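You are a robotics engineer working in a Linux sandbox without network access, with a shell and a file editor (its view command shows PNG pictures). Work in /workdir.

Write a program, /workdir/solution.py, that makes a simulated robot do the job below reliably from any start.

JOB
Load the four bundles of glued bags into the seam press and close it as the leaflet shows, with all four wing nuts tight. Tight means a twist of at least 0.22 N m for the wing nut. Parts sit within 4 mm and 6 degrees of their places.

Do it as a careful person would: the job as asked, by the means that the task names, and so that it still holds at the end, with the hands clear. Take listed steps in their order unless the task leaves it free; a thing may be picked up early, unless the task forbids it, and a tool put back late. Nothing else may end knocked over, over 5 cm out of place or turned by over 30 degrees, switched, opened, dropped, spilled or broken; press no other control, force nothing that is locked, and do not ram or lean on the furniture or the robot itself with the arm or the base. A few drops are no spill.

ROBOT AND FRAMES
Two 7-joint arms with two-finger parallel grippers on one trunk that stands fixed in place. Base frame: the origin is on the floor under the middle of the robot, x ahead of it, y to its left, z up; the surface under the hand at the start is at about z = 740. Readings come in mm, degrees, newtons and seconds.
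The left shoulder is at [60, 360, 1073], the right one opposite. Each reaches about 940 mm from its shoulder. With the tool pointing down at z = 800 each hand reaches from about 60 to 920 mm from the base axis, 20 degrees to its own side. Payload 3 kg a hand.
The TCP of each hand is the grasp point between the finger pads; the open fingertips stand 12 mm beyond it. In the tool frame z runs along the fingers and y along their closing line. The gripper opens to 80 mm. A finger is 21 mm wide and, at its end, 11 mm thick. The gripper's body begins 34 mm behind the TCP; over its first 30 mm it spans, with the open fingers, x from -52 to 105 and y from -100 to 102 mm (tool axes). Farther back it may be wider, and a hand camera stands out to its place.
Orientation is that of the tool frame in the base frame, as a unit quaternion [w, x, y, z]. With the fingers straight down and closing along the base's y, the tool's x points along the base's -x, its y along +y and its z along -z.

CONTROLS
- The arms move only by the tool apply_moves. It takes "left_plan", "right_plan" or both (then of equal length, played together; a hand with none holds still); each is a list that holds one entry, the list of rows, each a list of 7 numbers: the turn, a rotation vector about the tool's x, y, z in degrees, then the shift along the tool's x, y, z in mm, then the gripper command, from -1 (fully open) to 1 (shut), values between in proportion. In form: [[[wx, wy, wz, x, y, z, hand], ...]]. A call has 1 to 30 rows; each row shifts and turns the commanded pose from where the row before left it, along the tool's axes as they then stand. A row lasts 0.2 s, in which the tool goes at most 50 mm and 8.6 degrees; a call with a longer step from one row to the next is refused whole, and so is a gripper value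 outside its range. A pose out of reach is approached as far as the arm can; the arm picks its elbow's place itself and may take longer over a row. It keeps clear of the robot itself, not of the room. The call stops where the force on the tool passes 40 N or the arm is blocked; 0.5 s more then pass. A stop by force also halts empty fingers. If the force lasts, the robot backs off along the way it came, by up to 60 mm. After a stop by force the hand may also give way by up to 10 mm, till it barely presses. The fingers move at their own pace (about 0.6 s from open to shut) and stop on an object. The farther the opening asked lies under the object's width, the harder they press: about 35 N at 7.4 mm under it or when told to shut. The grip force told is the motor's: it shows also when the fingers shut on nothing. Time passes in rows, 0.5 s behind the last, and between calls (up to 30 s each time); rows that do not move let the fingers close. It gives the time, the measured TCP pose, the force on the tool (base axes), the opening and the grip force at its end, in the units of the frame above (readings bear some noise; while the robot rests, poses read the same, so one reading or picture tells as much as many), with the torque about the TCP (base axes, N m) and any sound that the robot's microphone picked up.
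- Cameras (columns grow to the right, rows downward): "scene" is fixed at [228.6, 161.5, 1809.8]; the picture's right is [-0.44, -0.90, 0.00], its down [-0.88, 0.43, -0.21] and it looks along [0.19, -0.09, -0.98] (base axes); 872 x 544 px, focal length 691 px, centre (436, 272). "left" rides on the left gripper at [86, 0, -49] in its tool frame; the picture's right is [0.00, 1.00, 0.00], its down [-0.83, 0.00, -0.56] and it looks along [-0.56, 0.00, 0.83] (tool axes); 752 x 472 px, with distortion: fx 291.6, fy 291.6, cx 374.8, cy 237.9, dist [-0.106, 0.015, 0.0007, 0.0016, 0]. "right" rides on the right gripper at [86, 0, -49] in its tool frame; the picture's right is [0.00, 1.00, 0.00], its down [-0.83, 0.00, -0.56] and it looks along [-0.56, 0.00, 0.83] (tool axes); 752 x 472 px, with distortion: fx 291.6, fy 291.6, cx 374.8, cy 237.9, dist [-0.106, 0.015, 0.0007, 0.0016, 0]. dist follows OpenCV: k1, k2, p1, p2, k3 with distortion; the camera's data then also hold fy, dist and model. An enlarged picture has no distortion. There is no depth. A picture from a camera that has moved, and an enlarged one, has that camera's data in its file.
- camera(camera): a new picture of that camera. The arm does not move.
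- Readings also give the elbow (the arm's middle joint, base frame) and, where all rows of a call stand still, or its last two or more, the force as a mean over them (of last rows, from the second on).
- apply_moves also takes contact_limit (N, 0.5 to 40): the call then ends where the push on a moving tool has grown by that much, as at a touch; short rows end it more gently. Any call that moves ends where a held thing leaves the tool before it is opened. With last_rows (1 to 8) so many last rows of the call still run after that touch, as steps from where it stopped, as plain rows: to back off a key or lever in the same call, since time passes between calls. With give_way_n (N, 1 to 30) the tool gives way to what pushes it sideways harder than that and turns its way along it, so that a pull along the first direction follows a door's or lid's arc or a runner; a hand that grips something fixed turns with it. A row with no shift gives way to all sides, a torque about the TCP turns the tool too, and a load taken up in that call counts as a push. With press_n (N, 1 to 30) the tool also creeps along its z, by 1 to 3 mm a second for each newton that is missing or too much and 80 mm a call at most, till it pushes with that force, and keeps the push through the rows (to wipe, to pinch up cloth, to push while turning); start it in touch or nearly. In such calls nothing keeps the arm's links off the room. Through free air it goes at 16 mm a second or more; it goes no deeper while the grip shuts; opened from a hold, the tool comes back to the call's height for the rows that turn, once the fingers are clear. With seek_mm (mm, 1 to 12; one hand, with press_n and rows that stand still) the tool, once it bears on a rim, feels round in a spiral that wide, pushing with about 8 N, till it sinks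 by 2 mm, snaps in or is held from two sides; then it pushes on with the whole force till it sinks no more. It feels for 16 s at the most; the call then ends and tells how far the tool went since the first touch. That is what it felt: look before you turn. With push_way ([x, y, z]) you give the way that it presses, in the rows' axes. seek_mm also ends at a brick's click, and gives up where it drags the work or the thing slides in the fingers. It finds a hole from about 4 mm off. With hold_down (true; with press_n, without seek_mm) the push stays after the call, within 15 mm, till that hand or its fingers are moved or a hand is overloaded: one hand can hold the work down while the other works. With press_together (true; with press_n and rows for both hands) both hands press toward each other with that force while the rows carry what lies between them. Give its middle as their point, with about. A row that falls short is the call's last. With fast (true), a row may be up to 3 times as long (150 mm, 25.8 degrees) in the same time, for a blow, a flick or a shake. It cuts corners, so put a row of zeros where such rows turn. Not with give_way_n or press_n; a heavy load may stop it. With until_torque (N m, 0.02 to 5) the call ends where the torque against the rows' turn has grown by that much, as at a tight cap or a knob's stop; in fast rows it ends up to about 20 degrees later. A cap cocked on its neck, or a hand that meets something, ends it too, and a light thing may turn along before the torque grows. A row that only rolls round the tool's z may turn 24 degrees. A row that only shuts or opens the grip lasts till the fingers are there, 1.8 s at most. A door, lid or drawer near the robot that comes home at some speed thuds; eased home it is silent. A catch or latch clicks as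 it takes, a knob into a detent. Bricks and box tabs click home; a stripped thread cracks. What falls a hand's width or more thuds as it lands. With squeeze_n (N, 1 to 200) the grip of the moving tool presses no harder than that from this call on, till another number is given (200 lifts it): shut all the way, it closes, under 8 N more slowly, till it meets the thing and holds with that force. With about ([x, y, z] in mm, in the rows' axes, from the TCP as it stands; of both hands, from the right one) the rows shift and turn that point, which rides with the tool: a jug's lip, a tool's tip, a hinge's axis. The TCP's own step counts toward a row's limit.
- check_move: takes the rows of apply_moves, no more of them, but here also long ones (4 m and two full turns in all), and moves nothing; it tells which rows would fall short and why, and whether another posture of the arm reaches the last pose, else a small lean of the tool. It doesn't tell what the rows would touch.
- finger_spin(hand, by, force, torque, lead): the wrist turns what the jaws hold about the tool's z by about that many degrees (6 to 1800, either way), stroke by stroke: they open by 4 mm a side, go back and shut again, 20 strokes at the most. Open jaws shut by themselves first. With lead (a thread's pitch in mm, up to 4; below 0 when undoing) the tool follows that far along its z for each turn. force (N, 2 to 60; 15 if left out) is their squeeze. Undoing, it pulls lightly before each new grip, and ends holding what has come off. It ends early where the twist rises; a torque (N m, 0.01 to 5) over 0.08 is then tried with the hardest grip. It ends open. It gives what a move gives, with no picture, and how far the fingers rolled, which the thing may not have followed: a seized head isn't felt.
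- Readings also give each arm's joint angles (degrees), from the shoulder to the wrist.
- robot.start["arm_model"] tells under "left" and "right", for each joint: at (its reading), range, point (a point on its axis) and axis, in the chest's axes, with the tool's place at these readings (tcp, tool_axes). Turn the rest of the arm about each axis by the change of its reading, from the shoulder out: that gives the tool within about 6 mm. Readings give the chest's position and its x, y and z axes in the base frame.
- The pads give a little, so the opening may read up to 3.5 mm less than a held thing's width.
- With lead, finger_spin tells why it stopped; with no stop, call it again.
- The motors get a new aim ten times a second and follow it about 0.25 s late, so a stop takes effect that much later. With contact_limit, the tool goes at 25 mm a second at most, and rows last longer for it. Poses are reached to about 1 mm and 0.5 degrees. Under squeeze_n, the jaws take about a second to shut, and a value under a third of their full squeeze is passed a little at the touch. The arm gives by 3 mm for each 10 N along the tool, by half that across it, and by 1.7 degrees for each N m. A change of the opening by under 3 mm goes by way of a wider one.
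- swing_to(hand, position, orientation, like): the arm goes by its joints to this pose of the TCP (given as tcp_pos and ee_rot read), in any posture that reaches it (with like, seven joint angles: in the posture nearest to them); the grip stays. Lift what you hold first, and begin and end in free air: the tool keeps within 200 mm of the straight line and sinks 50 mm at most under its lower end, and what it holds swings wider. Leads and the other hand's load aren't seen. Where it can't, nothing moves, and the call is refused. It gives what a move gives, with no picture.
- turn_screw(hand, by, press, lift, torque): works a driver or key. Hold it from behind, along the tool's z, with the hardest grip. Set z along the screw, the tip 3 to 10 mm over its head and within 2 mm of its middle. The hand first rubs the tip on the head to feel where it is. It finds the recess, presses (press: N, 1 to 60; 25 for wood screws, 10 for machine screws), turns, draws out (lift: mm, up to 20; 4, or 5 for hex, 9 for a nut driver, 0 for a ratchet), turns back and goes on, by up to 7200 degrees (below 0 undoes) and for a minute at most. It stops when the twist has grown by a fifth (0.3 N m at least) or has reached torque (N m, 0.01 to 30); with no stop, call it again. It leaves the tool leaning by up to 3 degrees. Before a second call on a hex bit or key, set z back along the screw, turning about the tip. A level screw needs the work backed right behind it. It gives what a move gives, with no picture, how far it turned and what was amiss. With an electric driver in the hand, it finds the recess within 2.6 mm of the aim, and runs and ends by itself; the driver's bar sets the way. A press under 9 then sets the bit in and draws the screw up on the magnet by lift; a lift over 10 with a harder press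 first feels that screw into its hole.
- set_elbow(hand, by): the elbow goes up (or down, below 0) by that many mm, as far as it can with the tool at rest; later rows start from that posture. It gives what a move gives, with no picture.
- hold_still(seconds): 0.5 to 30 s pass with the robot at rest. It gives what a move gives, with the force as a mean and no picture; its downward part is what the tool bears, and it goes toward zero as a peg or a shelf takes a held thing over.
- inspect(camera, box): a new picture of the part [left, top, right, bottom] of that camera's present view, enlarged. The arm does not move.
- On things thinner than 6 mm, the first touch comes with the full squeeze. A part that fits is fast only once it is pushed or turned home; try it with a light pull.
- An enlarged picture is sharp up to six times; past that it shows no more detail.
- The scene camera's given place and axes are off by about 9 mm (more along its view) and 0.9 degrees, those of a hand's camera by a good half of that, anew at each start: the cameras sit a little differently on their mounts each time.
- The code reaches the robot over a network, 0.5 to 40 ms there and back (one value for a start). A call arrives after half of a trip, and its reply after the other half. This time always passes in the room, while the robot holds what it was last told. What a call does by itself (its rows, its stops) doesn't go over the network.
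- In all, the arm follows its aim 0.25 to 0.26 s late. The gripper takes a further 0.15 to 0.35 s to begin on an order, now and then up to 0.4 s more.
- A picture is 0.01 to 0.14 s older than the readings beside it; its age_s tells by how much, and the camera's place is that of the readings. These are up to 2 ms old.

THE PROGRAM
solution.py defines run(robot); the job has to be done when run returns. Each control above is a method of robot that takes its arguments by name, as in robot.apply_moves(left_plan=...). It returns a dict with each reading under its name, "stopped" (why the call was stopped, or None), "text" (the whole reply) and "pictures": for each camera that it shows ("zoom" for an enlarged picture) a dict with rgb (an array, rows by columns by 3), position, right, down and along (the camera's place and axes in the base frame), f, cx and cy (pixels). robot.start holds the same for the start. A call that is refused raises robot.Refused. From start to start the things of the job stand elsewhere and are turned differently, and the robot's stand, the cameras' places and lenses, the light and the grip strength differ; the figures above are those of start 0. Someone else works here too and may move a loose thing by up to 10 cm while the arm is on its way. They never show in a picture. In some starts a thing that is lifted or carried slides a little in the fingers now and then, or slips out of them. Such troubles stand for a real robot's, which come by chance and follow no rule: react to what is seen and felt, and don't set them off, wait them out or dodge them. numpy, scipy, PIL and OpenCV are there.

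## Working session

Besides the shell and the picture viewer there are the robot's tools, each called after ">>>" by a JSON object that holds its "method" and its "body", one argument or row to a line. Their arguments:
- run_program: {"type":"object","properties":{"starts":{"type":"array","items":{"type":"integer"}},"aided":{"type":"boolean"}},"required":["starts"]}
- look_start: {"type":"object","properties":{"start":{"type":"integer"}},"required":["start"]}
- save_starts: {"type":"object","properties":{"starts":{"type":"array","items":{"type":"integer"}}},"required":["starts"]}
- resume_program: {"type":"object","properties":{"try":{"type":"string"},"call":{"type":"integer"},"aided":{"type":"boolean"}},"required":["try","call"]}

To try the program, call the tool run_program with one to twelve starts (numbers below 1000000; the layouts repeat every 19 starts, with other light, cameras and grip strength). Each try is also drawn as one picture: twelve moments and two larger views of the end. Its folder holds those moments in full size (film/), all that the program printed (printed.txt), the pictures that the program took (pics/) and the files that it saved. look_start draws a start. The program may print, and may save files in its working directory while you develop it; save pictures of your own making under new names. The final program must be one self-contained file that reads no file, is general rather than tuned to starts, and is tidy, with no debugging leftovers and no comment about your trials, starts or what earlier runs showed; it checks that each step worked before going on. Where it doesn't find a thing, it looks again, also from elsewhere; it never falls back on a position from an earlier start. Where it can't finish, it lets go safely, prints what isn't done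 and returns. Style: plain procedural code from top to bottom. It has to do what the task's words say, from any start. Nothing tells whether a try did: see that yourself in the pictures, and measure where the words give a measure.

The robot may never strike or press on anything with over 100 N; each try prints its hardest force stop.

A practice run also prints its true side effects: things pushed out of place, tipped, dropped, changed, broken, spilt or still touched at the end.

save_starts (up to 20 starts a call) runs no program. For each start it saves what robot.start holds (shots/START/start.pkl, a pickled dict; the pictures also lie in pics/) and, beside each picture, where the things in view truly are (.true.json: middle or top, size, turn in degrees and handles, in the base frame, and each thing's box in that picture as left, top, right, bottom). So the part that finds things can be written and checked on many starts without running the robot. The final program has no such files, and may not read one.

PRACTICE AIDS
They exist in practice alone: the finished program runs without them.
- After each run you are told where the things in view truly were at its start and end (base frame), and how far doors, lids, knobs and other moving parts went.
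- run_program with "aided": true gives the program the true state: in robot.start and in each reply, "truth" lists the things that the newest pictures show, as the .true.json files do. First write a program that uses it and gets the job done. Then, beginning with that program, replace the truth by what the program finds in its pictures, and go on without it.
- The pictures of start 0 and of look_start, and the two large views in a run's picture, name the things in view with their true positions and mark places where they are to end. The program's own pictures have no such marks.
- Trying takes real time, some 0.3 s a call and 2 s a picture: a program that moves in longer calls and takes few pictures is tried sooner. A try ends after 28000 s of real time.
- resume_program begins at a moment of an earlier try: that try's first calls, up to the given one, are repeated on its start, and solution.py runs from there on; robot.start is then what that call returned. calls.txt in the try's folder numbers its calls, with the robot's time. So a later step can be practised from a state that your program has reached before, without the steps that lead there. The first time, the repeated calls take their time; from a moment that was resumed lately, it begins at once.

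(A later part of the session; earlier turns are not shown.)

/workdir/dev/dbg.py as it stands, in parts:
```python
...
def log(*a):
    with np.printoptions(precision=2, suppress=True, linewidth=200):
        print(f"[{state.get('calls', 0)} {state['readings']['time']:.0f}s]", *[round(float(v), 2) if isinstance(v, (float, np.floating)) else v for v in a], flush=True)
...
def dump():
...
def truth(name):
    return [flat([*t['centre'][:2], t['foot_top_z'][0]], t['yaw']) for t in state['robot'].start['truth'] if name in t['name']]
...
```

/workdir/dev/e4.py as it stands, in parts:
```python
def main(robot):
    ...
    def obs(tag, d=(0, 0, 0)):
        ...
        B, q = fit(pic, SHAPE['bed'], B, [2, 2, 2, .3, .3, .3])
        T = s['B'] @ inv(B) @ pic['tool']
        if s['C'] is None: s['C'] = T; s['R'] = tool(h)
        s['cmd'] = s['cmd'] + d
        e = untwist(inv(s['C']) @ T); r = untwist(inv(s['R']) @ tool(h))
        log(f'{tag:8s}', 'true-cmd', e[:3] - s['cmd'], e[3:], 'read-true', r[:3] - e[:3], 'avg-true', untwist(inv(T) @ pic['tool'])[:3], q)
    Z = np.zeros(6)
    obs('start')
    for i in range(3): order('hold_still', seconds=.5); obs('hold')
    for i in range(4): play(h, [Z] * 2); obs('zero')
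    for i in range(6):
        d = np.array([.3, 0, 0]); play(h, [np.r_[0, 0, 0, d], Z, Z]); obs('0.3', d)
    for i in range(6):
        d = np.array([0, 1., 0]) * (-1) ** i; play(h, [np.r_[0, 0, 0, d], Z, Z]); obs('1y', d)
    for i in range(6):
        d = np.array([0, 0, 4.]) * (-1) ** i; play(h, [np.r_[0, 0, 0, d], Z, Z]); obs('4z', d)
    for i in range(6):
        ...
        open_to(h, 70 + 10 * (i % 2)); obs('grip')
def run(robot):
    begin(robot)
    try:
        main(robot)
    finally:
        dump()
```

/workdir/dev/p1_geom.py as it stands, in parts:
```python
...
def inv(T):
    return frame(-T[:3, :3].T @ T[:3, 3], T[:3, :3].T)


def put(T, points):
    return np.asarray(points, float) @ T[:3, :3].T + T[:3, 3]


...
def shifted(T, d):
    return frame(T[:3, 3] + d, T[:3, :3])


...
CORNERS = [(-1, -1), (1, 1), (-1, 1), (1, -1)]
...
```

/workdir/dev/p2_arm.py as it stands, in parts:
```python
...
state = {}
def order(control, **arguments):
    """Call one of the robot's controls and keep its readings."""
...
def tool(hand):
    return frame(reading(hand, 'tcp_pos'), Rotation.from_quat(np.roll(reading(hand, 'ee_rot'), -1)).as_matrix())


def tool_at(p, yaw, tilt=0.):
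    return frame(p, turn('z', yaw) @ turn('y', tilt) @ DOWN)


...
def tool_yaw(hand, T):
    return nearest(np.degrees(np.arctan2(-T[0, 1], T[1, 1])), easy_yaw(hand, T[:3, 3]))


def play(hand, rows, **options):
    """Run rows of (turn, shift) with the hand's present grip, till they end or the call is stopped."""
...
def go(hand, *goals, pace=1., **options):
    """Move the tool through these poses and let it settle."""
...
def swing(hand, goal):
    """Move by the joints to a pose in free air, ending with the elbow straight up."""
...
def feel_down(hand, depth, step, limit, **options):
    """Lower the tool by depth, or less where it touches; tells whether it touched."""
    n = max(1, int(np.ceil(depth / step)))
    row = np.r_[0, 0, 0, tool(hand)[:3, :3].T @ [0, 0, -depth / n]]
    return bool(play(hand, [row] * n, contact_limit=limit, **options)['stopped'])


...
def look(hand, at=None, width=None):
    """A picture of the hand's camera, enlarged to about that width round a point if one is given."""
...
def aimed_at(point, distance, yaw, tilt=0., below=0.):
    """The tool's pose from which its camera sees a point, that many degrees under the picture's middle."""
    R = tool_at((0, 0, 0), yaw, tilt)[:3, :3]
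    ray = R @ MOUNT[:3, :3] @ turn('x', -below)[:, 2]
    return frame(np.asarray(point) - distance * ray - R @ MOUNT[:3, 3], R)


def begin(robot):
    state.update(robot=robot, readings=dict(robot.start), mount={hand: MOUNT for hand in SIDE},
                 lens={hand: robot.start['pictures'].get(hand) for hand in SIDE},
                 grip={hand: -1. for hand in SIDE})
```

>>> {"method": "run_program", "body": {
  "starts": [0],
  "aided": true
}}

```text
start 0: the program ran to its end; ended at 83 s after 108 calls; force stops 0; side effects: none; picture: runs/009_start0/film.png
truly, at the start (base frame, mm): press bed middle [400.0, 74.0, 794.0], turned -89.0 degrees; glued sleeve bundle middle [327.0, -224.0, 749.0], turned 99.0 degrees; glued sleeve bundle middle [410.0, -185.0, 749.0], turned -90.0 degrees; thin middle board middle [352.0, 367.0, 748.0], turned -91.0 degrees; glued sleeve bundle middle [482.0, -154.0, 749.0], turned -90.0 degrees; glued sleeve bundle middle [576.0, -181.0, 749.0], turned -90.0 degrees; green top board middle [562.0, 428.0, 756.0], turned -98.0 degrees; clamp bar middle [513.0, 90.0, 746.0], turned 0.0 degrees; clamp bar middle [586.0, -10.0, 746.0], turned 21.0 degrees; thick washer middle [655.0, 36.0, 744.0], turned -62.0 degrees; thick washer middle [630.0, 179.0, 744.0], turned -171.0 degrees; thick washer middle [289.0, -89.0, 744.0], turned -67.0 degrees; thick washer middle [662.0, 231.0, 744.0], turned 87.0 degrees; wing nut middle [531.0, 228.0, 751.0], turned 117.0 degrees; wing nut middle [572.0, 157.0, 751.0], turned 147.0 degrees; wing nut middle [269.0, 88.0, 751.0], turned 80.0 degrees
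truly, at the end (base frame, mm): press bed middle [400.0, 74.0, 794.0], turned -89.0 degrees; glued sleeve bundle middle [327.0, -224.0, 749.0], turned 99.0 degrees; glued sleeve bundle middle [410.0, -185.0, 749.0], turned -90.0 degrees; thin middle board middle [352.0, 367.0, 748.0], turned -91.0 degrees; glued sleeve bundle middle [482.0, -154.0, 749.0], turned -90.0 degrees; glued sleeve bundle middle [576.0, -181.0, 749.0], turned -90.0 degrees; green top board middle [562.0, 428.0, 756.0], turned -98.0 degrees; clamp bar middle [513.0, 90.0, 746.0], turned 0.0 degrees; clamp bar middle [586.0, -10.0, 746.0], turned 21.0 degrees; thick washer middle [655.0, 36.0, 744.0], turned -62.0 degrees; thick washer middle [630.0, 179.0, 744.0], turned -171.0 degrees; thick washer middle [289.0, -89.0, 744.0], turned -67.0 degrees; thick washer middle [662.0, 231.0, 744.0], turned 87.0 degrees; wing nut middle [531.0, 228.0, 751.0], turned 117.0 degrees; wing nut middle [572.0, 157.0, 751.0], turned 147.0 degrees; wing nut middle [269.0, 88.0, 751.0], turned 80.0 degrees
0.  ] read-true [ 0.25 -1.    0.73] avg-true [-0.3   0.13  0.53] 0.84
[72 56s] 6z gw    true-cmd [0.64 0.47 0.8 ] [0.01 0.03 0.03] read-true [ 0.16 -0.07 -1.  ] avg-true [ 0.36  0.38 -0.19] 0.88
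[74 58s] 6z gw    true-cmd [0.8  0.56 0.52] [0.01 0.03 0.  ] read-true [-0.39  0.65  0.77] avg-true [-0.34  0.5   0.49] 0.87
[76 59s] 6z gw    true-cmd [0.59 0.36 0.71] [-0.    0.01  0.01] read-true [-0.19  0.84 -0.91] avg-true [0.   1.21 0.04] 0.88
[78 61s] 6z gw    true-cmd [0.78 0.45 0.38] [0.   0.02 0.  ] read-true [-0.67  1.16  0.11] avg-true [-0.91  0.97  0.77] 0.86
[80 63s] 6z gw    true-cmd [0.51 0.24 0.57] [-0.01  0.    0.01] read-true [0.19 0.16 0.13] avg-true [-0.48 -0.12  0.31] 0.87
[82 65s] updown   true-cmd [ 0.89  1.01 -0.59] [ 0.02  0.02 -0.01] read-true [0.71 0.19 0.08] avg-true [0.19 0.45 0.68] 0.87
[84 66s] updown   true-cmd [ 0.8   0.27 -1.44] [ 0.01  0.01 -0.02] read-true [ 0.2   0.23 -0.56] avg-true [-0.39 -0.16 -0.12] 0.86
[86 68s] updown   true-cmd [ 0.17  1.51 -2.34] [ 0.01 -0.02  0.02] read-true [-0.17 -0.12  0.04] avg-true [-0.06  0.39  0.14] 0.89
[88 69s] updown   true-cmd [ 0.84  1.2  -0.5 ] [0.03 0.01 0.01] read-true [-0.64  0.1   0.99] avg-true [0.37 0.3  0.75] 0.86
[90 71s] roll     true-cmd [0.83 1.14 0.34] [-0.01  0.01  0.11] read-true [-0.73  0.66  0.75] avg-true [-0.58  0.33  0.97] 0.87
[92 72s] roll     true-cmd [0.5  0.12 0.36] [ 0.    0.01 -0.01] read-true [-0.9  -0.52  0.04] avg-true [-0.23 -0.35 -0.21] 0.86
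[94 74s] roll     true-cmd [ 1.77  0.68 -0.66] [0.02 0.02 0.04] read-true [-0.07  0.52 -0.55] avg-true [-0.26  0.39  0.4 ] 0.85
[96 75s] roll     true-cmd [1.63 0.58 0.4 ] [0.05 0.02 0.2 ] read-true [-1.03  0.02 -0.5 ] avg-true [-0.46  0.19 -0.1 ] 0.85
[98 76s] other    true-cmd [1.58 0.56 0.38] [0.04 0.02 0.2 ] read-true [-0.98  0.04 -0.48] avg-true [-0.41  0.21 -0.08] 0.86
[100 78s] other    true-cmd [1.63 0.55 0.37] [0.03 0.01 0.19] read-true [-1.03  0.05 -0.47] avg-true [-0.47  0.22 -0.08] 0.86
[102 79s] other    true-cmd [1.61 0.56 0.37] [0.03 0.02 0.19] read-true [-1.01  0.04 -0.57] avg-true [-0.44  0.21 -0.12] 0.87
[104 80s] grip     true-cmd [1.37 0.36 0.39] [-0.04  0.06  0.19] read-true [-0.77  0.24 -0.49] avg-true [-0.21  0.41 -0.1 ] 0.86
[106 82s] grip     true-cmd [1.62 0.54 0.37] [0.03 0.01 0.19] read-true [-1.02  0.06 -0.47] avg-true [-0.45  0.23 -0.07] 0.86
[108 83s] grip     true-cmd [1.4  0.37 0.38] [-0.04  0.06  0.2 ] read-true [-0.8   0.23 -0.48] avg-true [-0.19  0.4  -0.08] 0.85
real 98.45867133140564
```

```bash
cd /workdir; cat runs/009_start0/printed.txt | cut -c1-130 | head -42
```

```text
[6 9s] start    true-cmd [0. 0. 0.] [0. 0. 0.] read-true [0. 0. 0.] avg-true [-0.02 -0.08 -0.02] 0.86
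[8 10s] hold     true-cmd [ 0.04  0.02 -0.06] [ 0.   -0.01 -0.  ] read-true [-0.04 -0.02 -0.04] avg-true [-0.06 -0.05 -0.06] 0.87
[10 12s] hold     true-cmd [ 0.04  0.04 -0.06] [ 0.   -0.01 -0.  ] read-true [ 0.06 -0.04 -0.04] avg-true [-0.01 -0.08 -0.06] 0.88
[12 13s] hold     true-cmd [-0.    0.   -0.08] [-0.01 -0.    0.  ] read-true [ 0.   -0.   -0.02] avg-true [-0.02 -0.04 -0.04] 0.87
[14 14s] zero     true-cmd [ 0.01  0.03 -0.07] [ 0.   -0.01  0.  ] read-true [-0.01 -0.03 -0.03] avg-true [-0.03 -0.06 -0.05] 0.87
[16 15s] zero     true-cmd [ 0.02  0.04 -0.08] [ 0.   -0.01  0.  ] read-true [-0.02 -0.04 -0.02] avg-true [-0.03 -0.07 -0.04] 0.88
[18 16s] zero     true-cmd [ 0.01  0.04 -0.07] [ 0. -0. -0.] read-true [-0.01 -0.04 -0.03] avg-true [-0.03 -0.08 -0.05] 0.87
[20 17s] zero     true-cmd [-0.    0.05 -0.06] [0.   0.01 0.  ] read-true [ 0.1  -0.05 -0.04] avg-true [ 0.03 -0.08 -0.05] 0.87
[22 18s] 0.3      true-cmd [ 0.66  0.56 -0.1 ] [0.03 0.01 0.  ] read-true [-0.86  0.54 -0.7 ] avg-true [-0.52  0.3   0.53] 0.85
[24 20s] 0.3      true-cmd [ 1.63  0.09 -0.11] [0.02 0.02 0.01] read-true [-0.03  0.31  0.1 ] avg-true [-0.03  0.34 -0.1 ] 0.85
[26 21s] 0.3      true-cmd [ 1.03  1.01 -0.09] [ 0.04 -0.    0.03] read-true [ 0.17 -0.11  0.58] avg-true [ 1.01 -0.23  0.24] 0.88
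[28 22s] 0.3      true-cmd [ 0.71  1.04 -0.12] [0.05 0.   0.02] read-true [ 0.1  -0.14  0.62] avg-true [ 0.99 -0.26  0.27] 0.87
[30 24s] 0.3      true-cmd [ 0.43  0.99 -0.14] [ 0.03 -0.01  0.01] read-true [ 0.07 -0.09  0.63] avg-true [ 0.96 -0.21  0.29] 0.87
[32 25s] 0.3      true-cmd [0.51 0.08 0.95] [0.02 0.01 0.  ] read-true [-0.21  0.52 -0.65] avg-true [-0.19  0.44 -0.34] 0.87
[34 26s] 1y       true-cmd [1.04 1.17 0.85] [0.04 0.02 0.02] read-true [ 0.26  0.53 -0.26] avg-true [-0.31  1.   -0.28] 0.87
[36 27s] 1y       true-cmd [0.2  0.6  0.74] [ 0.    0.02 -0.  ] read-true [-1.    0.9  -1.24] avg-true [-0.83  1.01 -0.74] 0.87
[38 29s] 1y       true-cmd [1.09 0.12 0.81] [0.02 0.02 0.02] read-true [-1.09  0.68 -1.11] avg-true [-0.8   0.37 -0.32] 0.86
[40 30s] 1y       true-cmd [1.72 0.19 0.7 ] [ 0.01 -0.03  0.01] read-true [-0.22  1.11 -1.9 ] avg-true [-0.29  0.7  -0.36] 0.89
[42 31s] 1y       true-cmd [ 1.13  0.14 -0.25] [0.02 0.02 0.01] read-true [-1.03 -0.74  0.95] avg-true [-1.06 -0.28  1.06] 0.86
[44 32s] 1y       true-cmd [1.07 1.11 0.77] [0.01 0.03 0.  ] read-true [-0.27  0.39 -0.78] avg-true [-0.11  0.13 -0.18] 0.86
[46 34s] 4z       true-cmd [1.05 1.14 0.19] [0.02 0.   0.02] read-true [0.05 0.37 0.  ] avg-true [-0.38 -0.08  0.27] 0.87
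[48 35s] 4z       true-cmd [1.   1.16 1.67] [0.02 0.03 0.02] read-true [0.81 0.45 0.82] avg-true [ 0.59 -0.09  0.97] 0.86
[50 37s] 4z       true-cmd [1.5  0.22 0.67] [0.02 0.02 0.01] read-true [-0.1  -0.02 -0.47] avg-true [-0.02 -0.09  0.26] 0.85
[52 38s] 4z       true-cmd [1.79 0.28 1.11] [ 0.03 -0.    0.02] read-true [-0.28 -0.47 -0.22] avg-true [-0.99 -0.16 -0.09] 0.88
[54 39s] 4z       true-cmd [1.07 1.14 1.7 ] [0.   0.02 0.  ] read-true [-1.16 -0.53 -0.01] avg-true [-0.63 -0.01  0.49] 0.86
[56 41s] 4z       true-cmd [1.88 0.19 1.62] [ 0.02 -0.03  0.02] read-true [-0.57  1.02  0.07] avg-true [-0.8   0.67  0.39] 0.88
[58 42s] 6z cl    true-cmd [1.19 1.18 0.55] [-0.01  0.   -0.  ] read-true [-0.88  0.03 -0.66] avg-true [-0.28  0.2  -0.57] 0.86
[60 44s] 6z cl    true-cmd [ 3.02  0.45 -0.29] [ 0.04 -0.03  0.03] read-true [ 0.38 -0.85 -0.92] avg-true [-0.01 -0.67 -0.06] 0.89
[62 46s] 6z cl    true-cmd [ 1.4  -0.46  0.9 ] [0.03 0.02 0.01] read-true [-0.79 -0.83 -0.3 ] avg-true [-1.03 -0.06  0.31] 0.84
[64 48s] 6z cl    true-cmd [2.13 0.88 0.6 ] [0.   0.01 0.02] read-true [-0.93  0.12 -0.81] avg-true [-1.17  0.08 -0.6 ] 0.87
[66 50s] 6z cl    true-cmd [ 1.33 -0.23  1.1 ] [0.02 0.02 0.01] read-true [-0.92 -0.06 -0.51] avg-true [-0.86  0.11  0.3 ] 0.85
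[68 52s] 6z cl    true-cmd [0.8  0.65 0.69] [0.02 0.03 0.01] read-true [-0.29  0.05  1.01] avg-true [-0.21  0.04  0.71] 0.86
[70 54s] 6z gw    true-cmd [0.96 0.61 0.76] [0.03 0.03 0.  ] read-true [ 0.25 -1.    0.73] avg-true [-0.3   0.13  0.53] 0.84
[72 56s] 6z gw    true-cmd [0.64 0.47 0.8 ] [0.01 0.03 0.03] read-true [ 0.16 -0.07 -1.  ] avg-true [ 0.36  0.38 -0.19] 0.88
[74 58s] 6z gw    true-cmd [0.8  0.56 0.52] [0.01 0.03 0.  ] read-true [-0.39  0.65  0.77] avg-true [-0.34  0.5   0.49] 0.87
[76 59s] 6z gw    true-cmd [0.59 0.36 0.71] [-0.    0.01  0.01] read-true [-0.19  0.84 -0.91] avg-true [0.   1.21 0.04] 0.88
[78 61s] 6z gw    true-cmd [0.78 0.45 0.38] [0.   0.02 0.  ] read-true [-0.67  1.16  0.11] avg-true [-0.91  0.97  0.77] 0.86
[80 63s] 6z gw    true-cmd [0.51 0.24 0.57] [-0.01  0.    0.01] read-true [0.19 0.16 0.13] avg-true [-0.48 -0.12  0.31] 0.87
[82 65s] updown   true-cmd [ 0.89  1.01 -0.59] [ 0.02  0.02 -0.01] read-true [0.71 0.19 0.08] avg-true [0.19 0.45 0.68] 0.87
[84 66s] updown   true-cmd [ 0.8   0.27 -1.44] [ 0.01  0.01 -0.02] read-true [ 0.2   0.23 -0.56] avg-true [-0.39 -0.16 -0.12] 0.86
[86 68s] updown   true-cmd [ 0.17  1.51 -2.34] [ 0.01 -0.02  0.02] read-true [-0.17 -0.12  0.04] avg-true [-0.06  0.39  0.14] 0.89
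[88 69s] updown   true-cmd [ 0.84  1.2  -0.5 ] [0.03 0.01 0.01] read-true [-0.64  0.1   0.99] avg-true [0.37 0.3  0.75] 0.86
```

```bash
cd /workdir/dev; python - <<'EOF'
s=open('e4.py').read()
a=s.index("    for i in range(3): order('hold_still'"); b=s.index('def run(')
s=s[:a]+'''    def gw(tag, d, n=1, zeros=2, **k):
        d = np.array(d, float); r = play(h, [np.r_[0, 0, 0, d / n]] * n + [Z] * zeros, give_way_n=k.pop('g', 30), **k); obs(tag, d)
    for i in range(3):
        d = np.array([0, 0, -30.]); play(h, [np.r_[0, 0, 0, d], np.r_[0, 0, 0, -d], Z, Z]); obs('updown')
        gw('gw0', [0, 0, 0])
        gw('gw.3', [.3, 0, 0])
        gw('gw.3', [0, .3, 0])
    for i in range(4): gw('gw1', np.array([1, 1, 0]) * (-1) ** i)
    for i in range(4): gw('gwcl', np.array([0, 0, 10]) * (-1) ** i, 10, contact_limit=4)
    for i in range(4): gw('gwcl2', np.array([0, 0, 10]) * (-1) ** i, 10, 0, contact_limit=4, g=2)
    for i in range(4): gw('gwbig', np.array([10, -20, -30]) * (-1) ** i, 2)
    for i in range(2):
        play(h, [np.r_[0, 0, 20, 0, 0, 0]] * 2 + [np.r_[0, 0, -20, 0, 0, 0]] * 2 + [Z, Z], give_way_n=30); obs('gwroll')
    for i in range(2):
        play(h, [Z, Z]); obs('zero')
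        gw('gw1', [0, 1, 0])
    state['grip'][h] = -.5
    gw('gwgrip', [0, 0, 0])
    gw('gw.1', [.1, 0, 0])
    gw('gw.1', [.1, 0, 0])
    gw('gw.1', [.1, 0, 0])
'''+s[b:]
open('e5.py','w').write(s)
EOF
cat p1_geom.py dbg.py p2_arm.py e5.py > ../solution.py
```

```text
(no output)
```

>>> {"method": "run_program", "body": {
  "starts": [0],
  "aided": true
}}

```text
start 0: the program ran to its end; ended at 74 s after 82 calls; force stops 0; side effects: none; picture: runs/010_start0/film.png
truly, at the start (base frame, mm): press bed middle [400.0, 74.0, 794.0], turned -89.0 degrees; glued sleeve bundle middle [327.0, -224.0, 749.0], turned 99.0 degrees; glued sleeve bundle middle [410.0, -185.0, 749.0], turned -90.0 degrees; thin middle board middle [352.0, 367.0, 748.0], turned -91.0 degrees; glued sleeve bundle middle [482.0, -154.0, 749.0], turned -90.0 degrees; glued sleeve bundle middle [576.0, -181.0, 749.0], turned -90.0 degrees; green top board middle [562.0, 428.0, 756.0], turned -98.0 degrees; clamp bar middle [513.0, 90.0, 746.0], turned 0.0 degrees; clamp bar middle [586.0, -10.0, 746.0], turned 21.0 degrees; thick washer middle [655.0, 36.0, 744.0], turned -62.0 degrees; thick washer middle [630.0, 179.0, 744.0], turned -171.0 degrees; thick washer middle [289.0, -89.0, 744.0], turned -67.0 degrees; thick washer middle [662.0, 231.0, 744.0], turned 87.0 degrees; wing nut middle [531.0, 228.0, 751.0], turned 117.0 degrees; wing nut middle [572.0, 157.0, 751.0], turned 147.0 degrees; wing nut middle [269.0, 88.0, 751.0], turned 80.0 degrees
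truly, at the end (base frame, mm): press bed middle [400.0, 74.0, 794.0], turned -89.0 degrees; glued sleeve bundle middle [327.0, -224.0, 749.0], turned 99.0 degrees; glued sleeve bundle middle [410.0, -185.0, 749.0], turned -90.0 degrees; thin middle board middle [352.0, 367.0, 748.0], turned -91.0 degrees; glued sleeve bundle middle [482.0, -154.0, 749.0], turned -90.0 degrees; glued sleeve bundle middle [576.0, -181.0, 749.0], turned -90.0 degrees; green top board middle [562.0, 428.0, 756.0], turned -98.0 degrees; clamp bar middle [513.0, 90.0, 746.0], turned 0.0 degrees; clamp bar middle [586.0, -10.0, 746.0], turned 21.0 degrees; thick washer middle [655.0, 36.0, 744.0], turned -62.0 degrees; thick washer middle [630.0, 179.0, 744.0], turned -171.0 degrees; thick washer middle [289.0, -89.0, 744.0], turned -67.0 degrees; thick washer middle [662.0, 231.0, 744.0], turned 87.0 degrees; wing nut middle [531.0, 228.0, 751.0], turned 117.0 degrees; wing nut middle [572.0, 157.0, 751.0], turned 147.0 degrees; wing nut middle [269.0, 88.0, 751.0], turned 80.0 degrees
 0.85
[46 42s] gwcl     true-cmd [ 2.83 -2.24 -0.46] [-0.01  0.02 -0.02] read-true [ 0.57  0.52 -1.14] avg-true [1.12 0.52 0.43] 0.86
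[48 44s] gwcl2    true-cmd [ 2.92 -2.24 -0.46] [-0.04  0.01 -0.04] read-true [ 1.56 -0.37  0.57] avg-true [ 1.15 -0.54  1.07] 0.85
[50 47s] gwcl2    true-cmd [ 2.65 -2.32 -0.7 ] [-0.02  0.   -0.02] read-true [ 1.45 -0.   -0.99] avg-true [0.63 0.52 0.09] 0.87
[52 50s] gwcl2    true-cmd [ 2.7  -2.33 -0.49] [-0.05  0.01 -0.04] read-true [ 1.18 -0.18 -0.2 ] avg-true [ 0.32  0.46 -0.02] 0.84
[54 52s] gwcl2    true-cmd [ 2.71 -2.22 -0.49] [-0.01  0.01 -0.02] read-true [ 0.89 -0.1  -0.5 ] avg-true [-0.2   0.18  0.69] 0.86
[56 54s] gwbig    true-cmd [ 2.66 -3.   -0.67] [-0.06 -0.12 -0.08] read-true [-0.01  0.6  -0.68] avg-true [0.25 0.56 0.35] 0.93
[58 55s] gwbig    true-cmd [ 2.57 -2.35 -0.6 ] [-0.01  0.01 -0.02] read-true [ 0.22  0.24 -0.39] avg-true [-0.25  0.53  0.42] 0.87
[60 57s] gwbig    true-cmd [ 2.72 -2.7  -0.58] [-0.02 -0.1  -0.07] read-true [ 0.74  1.2  -1.17] avg-true [ 0.63  1.07 -0.19] 0.92
[62 58s] gwbig    true-cmd [ 2.2  -2.74 -0.15] [ 0.02  0.01 -0.  ] read-true [ 1.19 -0.38 -0.24] avg-true [0.22 0.07 0.57] 0.84
[64 60s] gwroll   true-cmd [ 2.37 -2.76 -0.27] [-0.02 -0.03 -0.42] read-true [ 1.02 -0.36 -0.32] avg-true [ 0.45 -0.18  0.16] 0.87
[66 62s] gwroll   true-cmd [ 2.47 -2.45 -0.12] [ 0.03 -0.04 -0.37] read-true [ 1.02 -0.37 -0.27] avg-true [ 0.45 -0.23  0.2 ] 0.87
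[68 64s] zero     true-cmd [ 2.52 -2.49 -0.13] [ 0.03 -0.05 -0.32] read-true [ 0.98 -0.33 -0.27] avg-true [ 0.41 -0.19  0.2 ] 0.87
[70 65s] gw1      true-cmd [ 2.67 -2.82 -0.2 ] [ 0.01 -0.05 -0.33] read-true [ 0.43  0.7  -1.  ] avg-true [0.48 0.37 0.11] 0.88
[72 66s] zero     true-cmd [ 2.71 -2.79 -0.22] [ 0.02 -0.06 -0.33] read-true [ 0.39  0.67 -0.97] avg-true [0.44 0.34 0.13] 0.88
[74 67s] gw1      true-cmd [ 3.03 -2.4  -0.19] [ 0.04 -0.05 -0.31] read-true [ 0.18  0.28 -0.9 ] avg-true [-0.16  0.65  0.1 ] 0.86
[76 69s] gwgrip   true-cmd [ 2.94 -2.23 -0.14] [ 0.1  -0.02 -0.33] read-true [ 0.17  0.11 -0.95] avg-true [-0.11  0.43  0.05] 0.85
[78 71s] gw.1     true-cmd [ 2.83 -2.27 -0.15] [ 0.09 -0.02 -0.33] read-true [ 0.18  0.15 -0.94] avg-true [-0.1   0.47  0.06] 0.84
[80 72s] gw.1     true-cmd [ 2.73 -2.21 -0.15] [ 0.11 -0.02 -0.33] read-true [ 0.18  0.09 -0.95] avg-true [-0.1   0.41  0.05] 0.86
[82 74s] gw.1     true-cmd [ 2.61 -2.19 -0.15] [ 0.11 -0.01 -0.32] read-true [ 0.2   0.08 -0.95] avg-true [-0.09  0.4   0.05] 0.85
real 77.82806539535522
```

```bash
cd /workdir; cat runs/010_start0/printed.txt | cut -c1-130 | head -22
```

```text
[6 9s] start    true-cmd [0. 0. 0.] [0. 0. 0.] read-true [0. 0. 0.] avg-true [ 0.03 -0.09 -0.01] 0.85
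[8 10s] updown   true-cmd [ 0.24 -0.5   0.22] [-0.02 -0.01 -0.04] read-true [ 0.06  0.1  -0.02] avg-true [ 0.03 -0.02 -0.04] 0.88
[10 11s] gw0      true-cmd [ 0.33 -0.63  0.25] [-0.04 -0.01 -0.04] read-true [ 0.07  0.13 -0.05] avg-true [ 0.04  0.05 -0.06] 0.87
[12 13s] gw.3     true-cmd [ 0.05 -0.61  0.24] [-0.03 -0.02 -0.04] read-true [ 0.05  0.11 -0.04] avg-true [ 0.02  0.03 -0.05] 0.87
[14 14s] gw.3     true-cmd [ 0.06 -0.92  0.26] [-0.04 -0.02 -0.04] read-true [ 0.04  0.12 -0.05] avg-true [ 0.01  0.03 -0.06] 0.87
[16 15s] updown   true-cmd [ 2.87 -0.7   0.2 ] [-0.05 -0.01 -0.01] read-true [ 0.93  1.38 -0.39] avg-true [0.65 1.31 0.7 ] 0.88
[18 17s] gw0      true-cmd [ 2.87 -0.7   0.22] [-0.03 -0.   -0.02] read-true [ 0.93  1.28 -0.41] avg-true [0.6  1.27 0.64] 0.87
[20 18s] gw.3     true-cmd [ 2.58 -0.69  0.23] [-0.03 -0.01 -0.02] read-true [ 0.92  1.28 -0.42] avg-true [0.59 1.26 0.63] 0.87
[22 19s] gw.3     true-cmd [ 2.57 -0.99  0.22] [-0.03 -0.   -0.03] read-true [ 0.93  1.37 -0.42] avg-true [0.6  1.31 0.64] 0.87
[24 20s] updown   true-cmd [ 2.81 -2.66 -0.31] [ 0.    0.   -0.02] read-true [ 2.18  0.43 -0.17] avg-true [ 1.41 -0.6   0.  ] 0.85
[26 22s] gw0      true-cmd [ 2.79 -2.77 -0.27] [ 0.02  0.02 -0.02] read-true [ 2.2   0.35 -0.22] avg-true [ 1.44 -0.64 -0.03] 0.84
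[28 23s] gw.3     true-cmd [ 2.47 -2.76 -0.27] [ 0.02  0.02 -0.01] read-true [ 2.22  0.33 -0.22] avg-true [ 1.45 -0.66 -0.03] 0.84
[30 24s] gw.3     true-cmd [ 2.5  -3.08 -0.27] [ 0.02  0.02 -0.02] read-true [ 2.19  0.35 -0.22] avg-true [ 1.43 -0.64 -0.03] 0.84
[32 26s] gw1      true-cmd [ 2.53 -3.   -0.36] [-0.02  0.02 -0.04] read-true [ 0.67  0.08 -1.93] avg-true [ 0.55  0.18 -0.76] 0.85
[34 27s] gw1      true-cmd [ 2.62 -2.46 -0.34] [-0.01  0.01 -0.02] read-true [ 1.77  0.53 -0.65] avg-true [ 0.67  0.99 -0.21] 0.86
[36 28s] gw1      true-cmd [ 2.59 -3.   -0.38] [-0.03  0.02 -0.04] read-true [ 0.51  0.87 -1.71] avg-true [ 0.24  0.96 -0.8 ] 0.86
[38 29s] gw1      true-cmd [ 2.65 -2.47 -0.34] [-0.02  0.   -0.03] read-true [ 0.45  0.75 -1.56] avg-true [ 0.26  0.76 -0.12] 0.88
[40 32s] gwcl     true-cmd [ 2.62 -2.44 -0.59] [-0.03  0.01 -0.04] read-true [ 1.16  0.34 -0.6 ] avg-true [0.81 0.41 0.08] 0.83
[42 36s] gwcl     true-cmd [ 2.69 -2.27 -0.7 ] [-0.02  0.01 -0.03] read-true [ 1.81  0.25 -1.29] avg-true [ 1.17  0.31 -0.46] 0.87
[44 39s] gwcl     true-cmd [ 2.76 -2.42 -0.2 ] [-0.04  0.   -0.04] read-true [ 0.82  0.31 -0.29] avg-true [0.71 0.41 0.34] 0.85
[46 42s] gwcl     true-cmd [ 2.83 -2.24 -0.46] [-0.01  0.02 -0.02] read-true [ 0.57  0.52 -1.14] avg-true [1.12 0.52 0.43] 0.86
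[48 44s] gwcl2    true-cmd [ 2.92 -2.24 -0.46] [-0.04  0.01 -0.04] read-true [ 1.56 -0.37  0.57] avg-true [ 1.15 -0.54  1.07] 0.85
```

```bash
cd /workdir/dev; cat > e6.py <<'EOF'
def main(robot):
    h = 'left'
    bed = truth('bed')[0]
    swing('left', tool_at([560, 340, 1230], -45))
    P = np.array([560, -60, 1020.])
    swing('right', tool_at(P, 0))
    swing('left', aimed_at(P + [0, 0, 50], 330, -90, -50, -8))
    for yaw in (0, 90, -90):
        swing('right', tool_at(P, yaw))
        pic = look('left', P + [0, 0, 50], 330)
        pic['other'] = tool('right')
    swing('right', tool_at([560, -340, 1230], 45))
    swing('left', tool_at([560, 200, 1000], -45))
    S = put(bed, [100, 56, 109])
    log(S)
    studs = put(bed, [(100 * a, 56 * b, 109) for a, b in CORNERS])
    for x, y in [(86, 0), (100, 0), (100, 14), (100, 18.5), (100, 23), (86, 18.5), (86, 23), (60, 0), (60, 18), (60, 30), (42, 0), (42, 50), (32, 60), (26, 60), (0, 90), (-26, 60), (-32, 60), (-42, 0), (-42, 25), (-42, -25), (-42, 55), (-42, -55), (-42, 85), (-42, -85)]:
        best = None
        for yaw in range(-170, 60, 10):
            G = tool_at(S, yaw)
            G = shifted(G, -G[:3, :3] @ [x, y, 0])
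            q = put(inv(G), studs)
            gap = np.maximum(np.abs(q[:, 0] - 26) - 80, np.abs(q[:, 1]) - 102)
            gap = np.sort(gap)[1]
            score = min(gap, 12) - .02 * abs(yaw - tool_yaw(h, tool(h)))
            if best is None or score > best[0]: best = score, G, gap
        _, G, gap = best
        go(h, shifted(G, [0, 0, 30]))
        go(h, shifted(G, [0, 0, -22]), give_way_n=30)
        t = feel_down(h, 48, 2, 2.5, give_way_n=30)
        log((x, y), t, put(inv(tool(h)), S), 'gap', gap)
        go(h, shifted(tool(h), [0, 0, 880 - tool(h)[2, 3]]), give_way_n=30)
def run(robot):
    begin(robot)
    try:
        main(robot)
    finally:
        dump()
EOF
cat p1_geom.py dbg.py p2_arm.py e6.py > ../solution.py
```

```text
(no output)
```

>>> {"method": "run_program", "body": {
  "starts": [0],
  "aided": true
}}

```text
start 0: the program ran to its end; ended at 247 s after 115 calls; force stops 0; side effects: none; picture: runs/011_start0/film.png
truly, at the start (base frame, mm): press bed middle [400.0, 74.0, 794.0], turned -89.0 degrees; glued sleeve bundle middle [327.0, -224.0, 749.0], turned 99.0 degrees; glued sleeve bundle middle [410.0, -185.0, 749.0], turned -90.0 degrees; thin middle board middle [352.0, 367.0, 748.0], turned -91.0 degrees; glued sleeve bundle middle [482.0, -154.0, 749.0], turned -90.0 degrees; glued sleeve bundle middle [576.0, -181.0, 749.0], turned -90.0 degrees; green top board middle [562.0, 428.0, 756.0], turned -98.0 degrees; clamp bar middle [513.0, 90.0, 746.0], turned 0.0 degrees; clamp bar middle [586.0, -10.0, 746.0], turned 21.0 degrees; thick washer middle [655.0, 36.0, 744.0], turned -62.0 degrees; thick washer middle [630.0, 179.0, 744.0], turned -171.0 degrees; thick washer middle [289.0, -89.0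, 744.0], turned -67.0 degrees; thick washer middle [662.0, 231.0, 744.0], turned 87.0 degrees; wing nut middle [531.0, 228.0, 751.0], turned 117.0 degrees; wing nut middle [572.0, 157.0, 751.0], turned 147.0 degrees; wing nut middle [269.0, 88.0, 751.0], turned 80.0 degrees
truly, at the end (base frame, mm): press bed middle [400.0, 74.0, 794.0], turned -89.0 degrees; glued sleeve bundle middle [327.0, -224.0, 749.0], turned 99.0 degrees; glued sleeve bundle middle [410.0, -185.0, 749.0], turned -90.0 degrees; thin middle board middle [352.0, 367.0, 748.0], turned -91.0 degrees; glued sleeve bundle middle [482.0, -154.0, 749.0], turned -90.0 degrees; glued sleeve bundle middle [576.0, -181.0, 749.0], turned -90.0 degrees; green top board middle [562.0, 428.0, 756.0], turned -98.0 degrees; clamp bar middle [513.0, 90.0, 746.0], turned 0.0 degrees; clamp bar middle [595.0, 55.0, 746.0], turned 23.0 degrees; thick washer middle [655.0, 36.0, 744.0], turned -62.0 degrees; thick washer middle [630.0, 179.0, 744.0], turned -171.0 degrees; thick washer middle [289.0, -89.0, 744.0], turned -67.0 degrees; thick washer middle [662.0, 231.0, 744.0], turned 87.0 degrees; wing nut middle [531.0, 228.0, 751.0], turned 117.0 degrees; wing nut middle [572.0, 157.0, 751.0], turned 147.0 degrees; wing nut middle [269.0, 88.0, 751.0], turned 80.0 degrees
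s] (86, 0) True [ 86.2   -0.92 -54.5 ] gap 50.48
[26 46s]     * apply_moves ['stopped in row 18 (left hand): touch']
[26 46s] (100, 0) True [101.57   1.69 -51.52] gap 64.48
[30 54s]     * apply_moves ['stopped in row 17 (left hand): touch']
[30 54s] (100, 14) True [101.08  14.86 -52.93] gap 64.48
[34 64s] (100, 18.5) False [100.09  18.61 -70.1 ] gap 64.48
[38 74s] (100, 23) False [ 99.01  23.31 -69.2 ] gap 64.48
[42 84s] (86, 18.5) False [ 86.43  18.23 -68.7 ] gap 50.48
[46 94s] (86, 23) False [ 86.36  22.41 -67.81] gap 50.48
[50 104s] (60, 0) False [ 60.46   0.07 -69.6 ] gap 24.48
[54 114s] (60, 18) False [ 57.47  16.87 -69.5 ] gap 24.48
[58 124s] (60, 30) False [ 59.6   28.96 -69.  ] gap 24.48
[62 135s]     * apply_moves ['stopped in row 24 (left hand): touch']
[62 135s] (42, 0) True [ 43.24  -0.93 -68.33] gap 20.53
[66 144s]     * apply_moves ['stopped in row 15 (left hand): touch']
[66 144s] (42, 50) True [ 42.71  50.03 -48.72] gap 20.53
[70 151s]     * apply_moves ['stopped in row 8 (left hand): touch']
[70 151s] (32, 60) True [ 31.71  59.45 -34.6 ] gap 22.0
[74 158s]     * apply_moves ['stopped in row 8 (left hand): touch']
[74 158s] (26, 60) True [ 26.18  60.12 -33.48] gap 16.0
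[78 166s]     * apply_moves ['stopped in row 8 (left hand): touch']
[78 166s] (0, 90) True [ -0.19  89.21 -33.69] gap 24.46
[82 173s]     * apply_moves ['stopped in row 8 (left hand): touch']
[82 173s] (-26, 60) True [-27.81  61.46 -34.68] gap 12.3
[86 179s]     * apply_moves ['stopped in row 8 (left hand): touch']
[86 179s] (-32, 60) True [-32.32  59.97 -34.21] gap 12.3
[90 191s]     * apply_moves ['stopped in row 14 (left hand): touch']
[90 191s] (-42, 0) True [-42.41   0.05 -45.05] gap 28.14
[94 200s]     * apply_moves ['stopped in row 22 (left hand): touch']
[94 200s] (-42, 25) True [-42.36  25.64 -63.  ] gap 28.14
[98 209s]     * apply_moves ['stopped in row 17 (left hand): touch']
[98 209s] (-42, -25) True [-42.17 -24.03 -50.39] gap 28.14
[102 218s]     * apply_moves ['stopped in row 15 (left hand): touch']
[102 218s] (-42, 55) True [-42.75  54.5  -48.19] gap 19.23
[106 226s]     * apply_moves ['stopped in row 11 (left hand): touch']
[106 226s] (-42, -55) True [-42.88 -56.36 -39.17] gap 38.72
[110 236s]     * apply_moves ['stopped in row 23 (left hand): touch']
[110 236s] (-42, 85) True [-41.4   85.38 -63.52] gap 12.01
[114 246s]     * apply_moves ['stopped in row 17 (left hand): touch']
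[114 246s] (-42, -85) True [-42.33 -85.86 -50.83] gap 79.0
real 132.38907170295715
```

```bash
cd /workdir; grep -v '\*' runs/011_start0/printed.txt | cut -c1-130; cd dev; python show.py 11 n
```

```text
[19 29s] [457.74 -25.01 849.  ]
[22 38s] (86, 0) True [ 86.2   -0.92 -54.5 ] gap 50.48
[26 46s] (100, 0) True [101.57   1.69 -51.52] gap 64.48
[30 54s] (100, 14) True [101.08  14.86 -52.93] gap 64.48
[34 64s] (100, 18.5) False [100.09  18.61 -70.1 ] gap 64.48
[38 74s] (100, 23) False [ 99.01  23.31 -69.2 ] gap 64.48
[42 84s] (86, 18.5) False [ 86.43  18.23 -68.7 ] gap 50.48
[46 94s] (86, 23) False [ 86.36  22.41 -67.81] gap 50.48
[50 104s] (60, 0) False [ 60.46   0.07 -69.6 ] gap 24.48
[54 114s] (60, 18) False [ 57.47  16.87 -69.5 ] gap 24.48
[58 124s] (60, 30) False [ 59.6   28.96 -69.  ] gap 24.48
[62 135s] (42, 0) True [ 43.24  -0.93 -68.33] gap 20.53
[66 144s] (42, 50) True [ 42.71  50.03 -48.72] gap 20.53
[70 151s] (32, 60) True [ 31.71  59.45 -34.6 ] gap 22.0
[74 158s] (26, 60) True [ 26.18  60.12 -33.48] gap 16.0
[78 166s] (0, 90) True [ -0.19  89.21 -33.69] gap 24.46
[82 173s] (-26, 60) True [-27.81  61.46 -34.68] gap 12.3
[86 179s] (-32, 60) True [-32.32  59.97 -34.21] gap 12.3
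[90 191s] (-42, 0) True [-42.41   0.05 -45.05] gap 28.14
[94 200s] (-42, 25) True [-42.36  25.64 -63.  ] gap 28.14
[98 209s] (-42, -25) True [-42.17 -24.03 -50.39] gap 28.14
[102 218s] (-42, 55) True [-42.75  54.5  -48.19] gap 19.23
[106 226s] (-42, -55) True [-42.88 -56.36 -39.17] gap 38.72
[110 236s] (-42, 85) True [-41.4   85.38 -63.52] gap 12.01
[114 246s] (-42, -85) True [-42.33 -85.86 -50.83] gap 79.0
real 132.38907170295715
[9, 12, 15]
```

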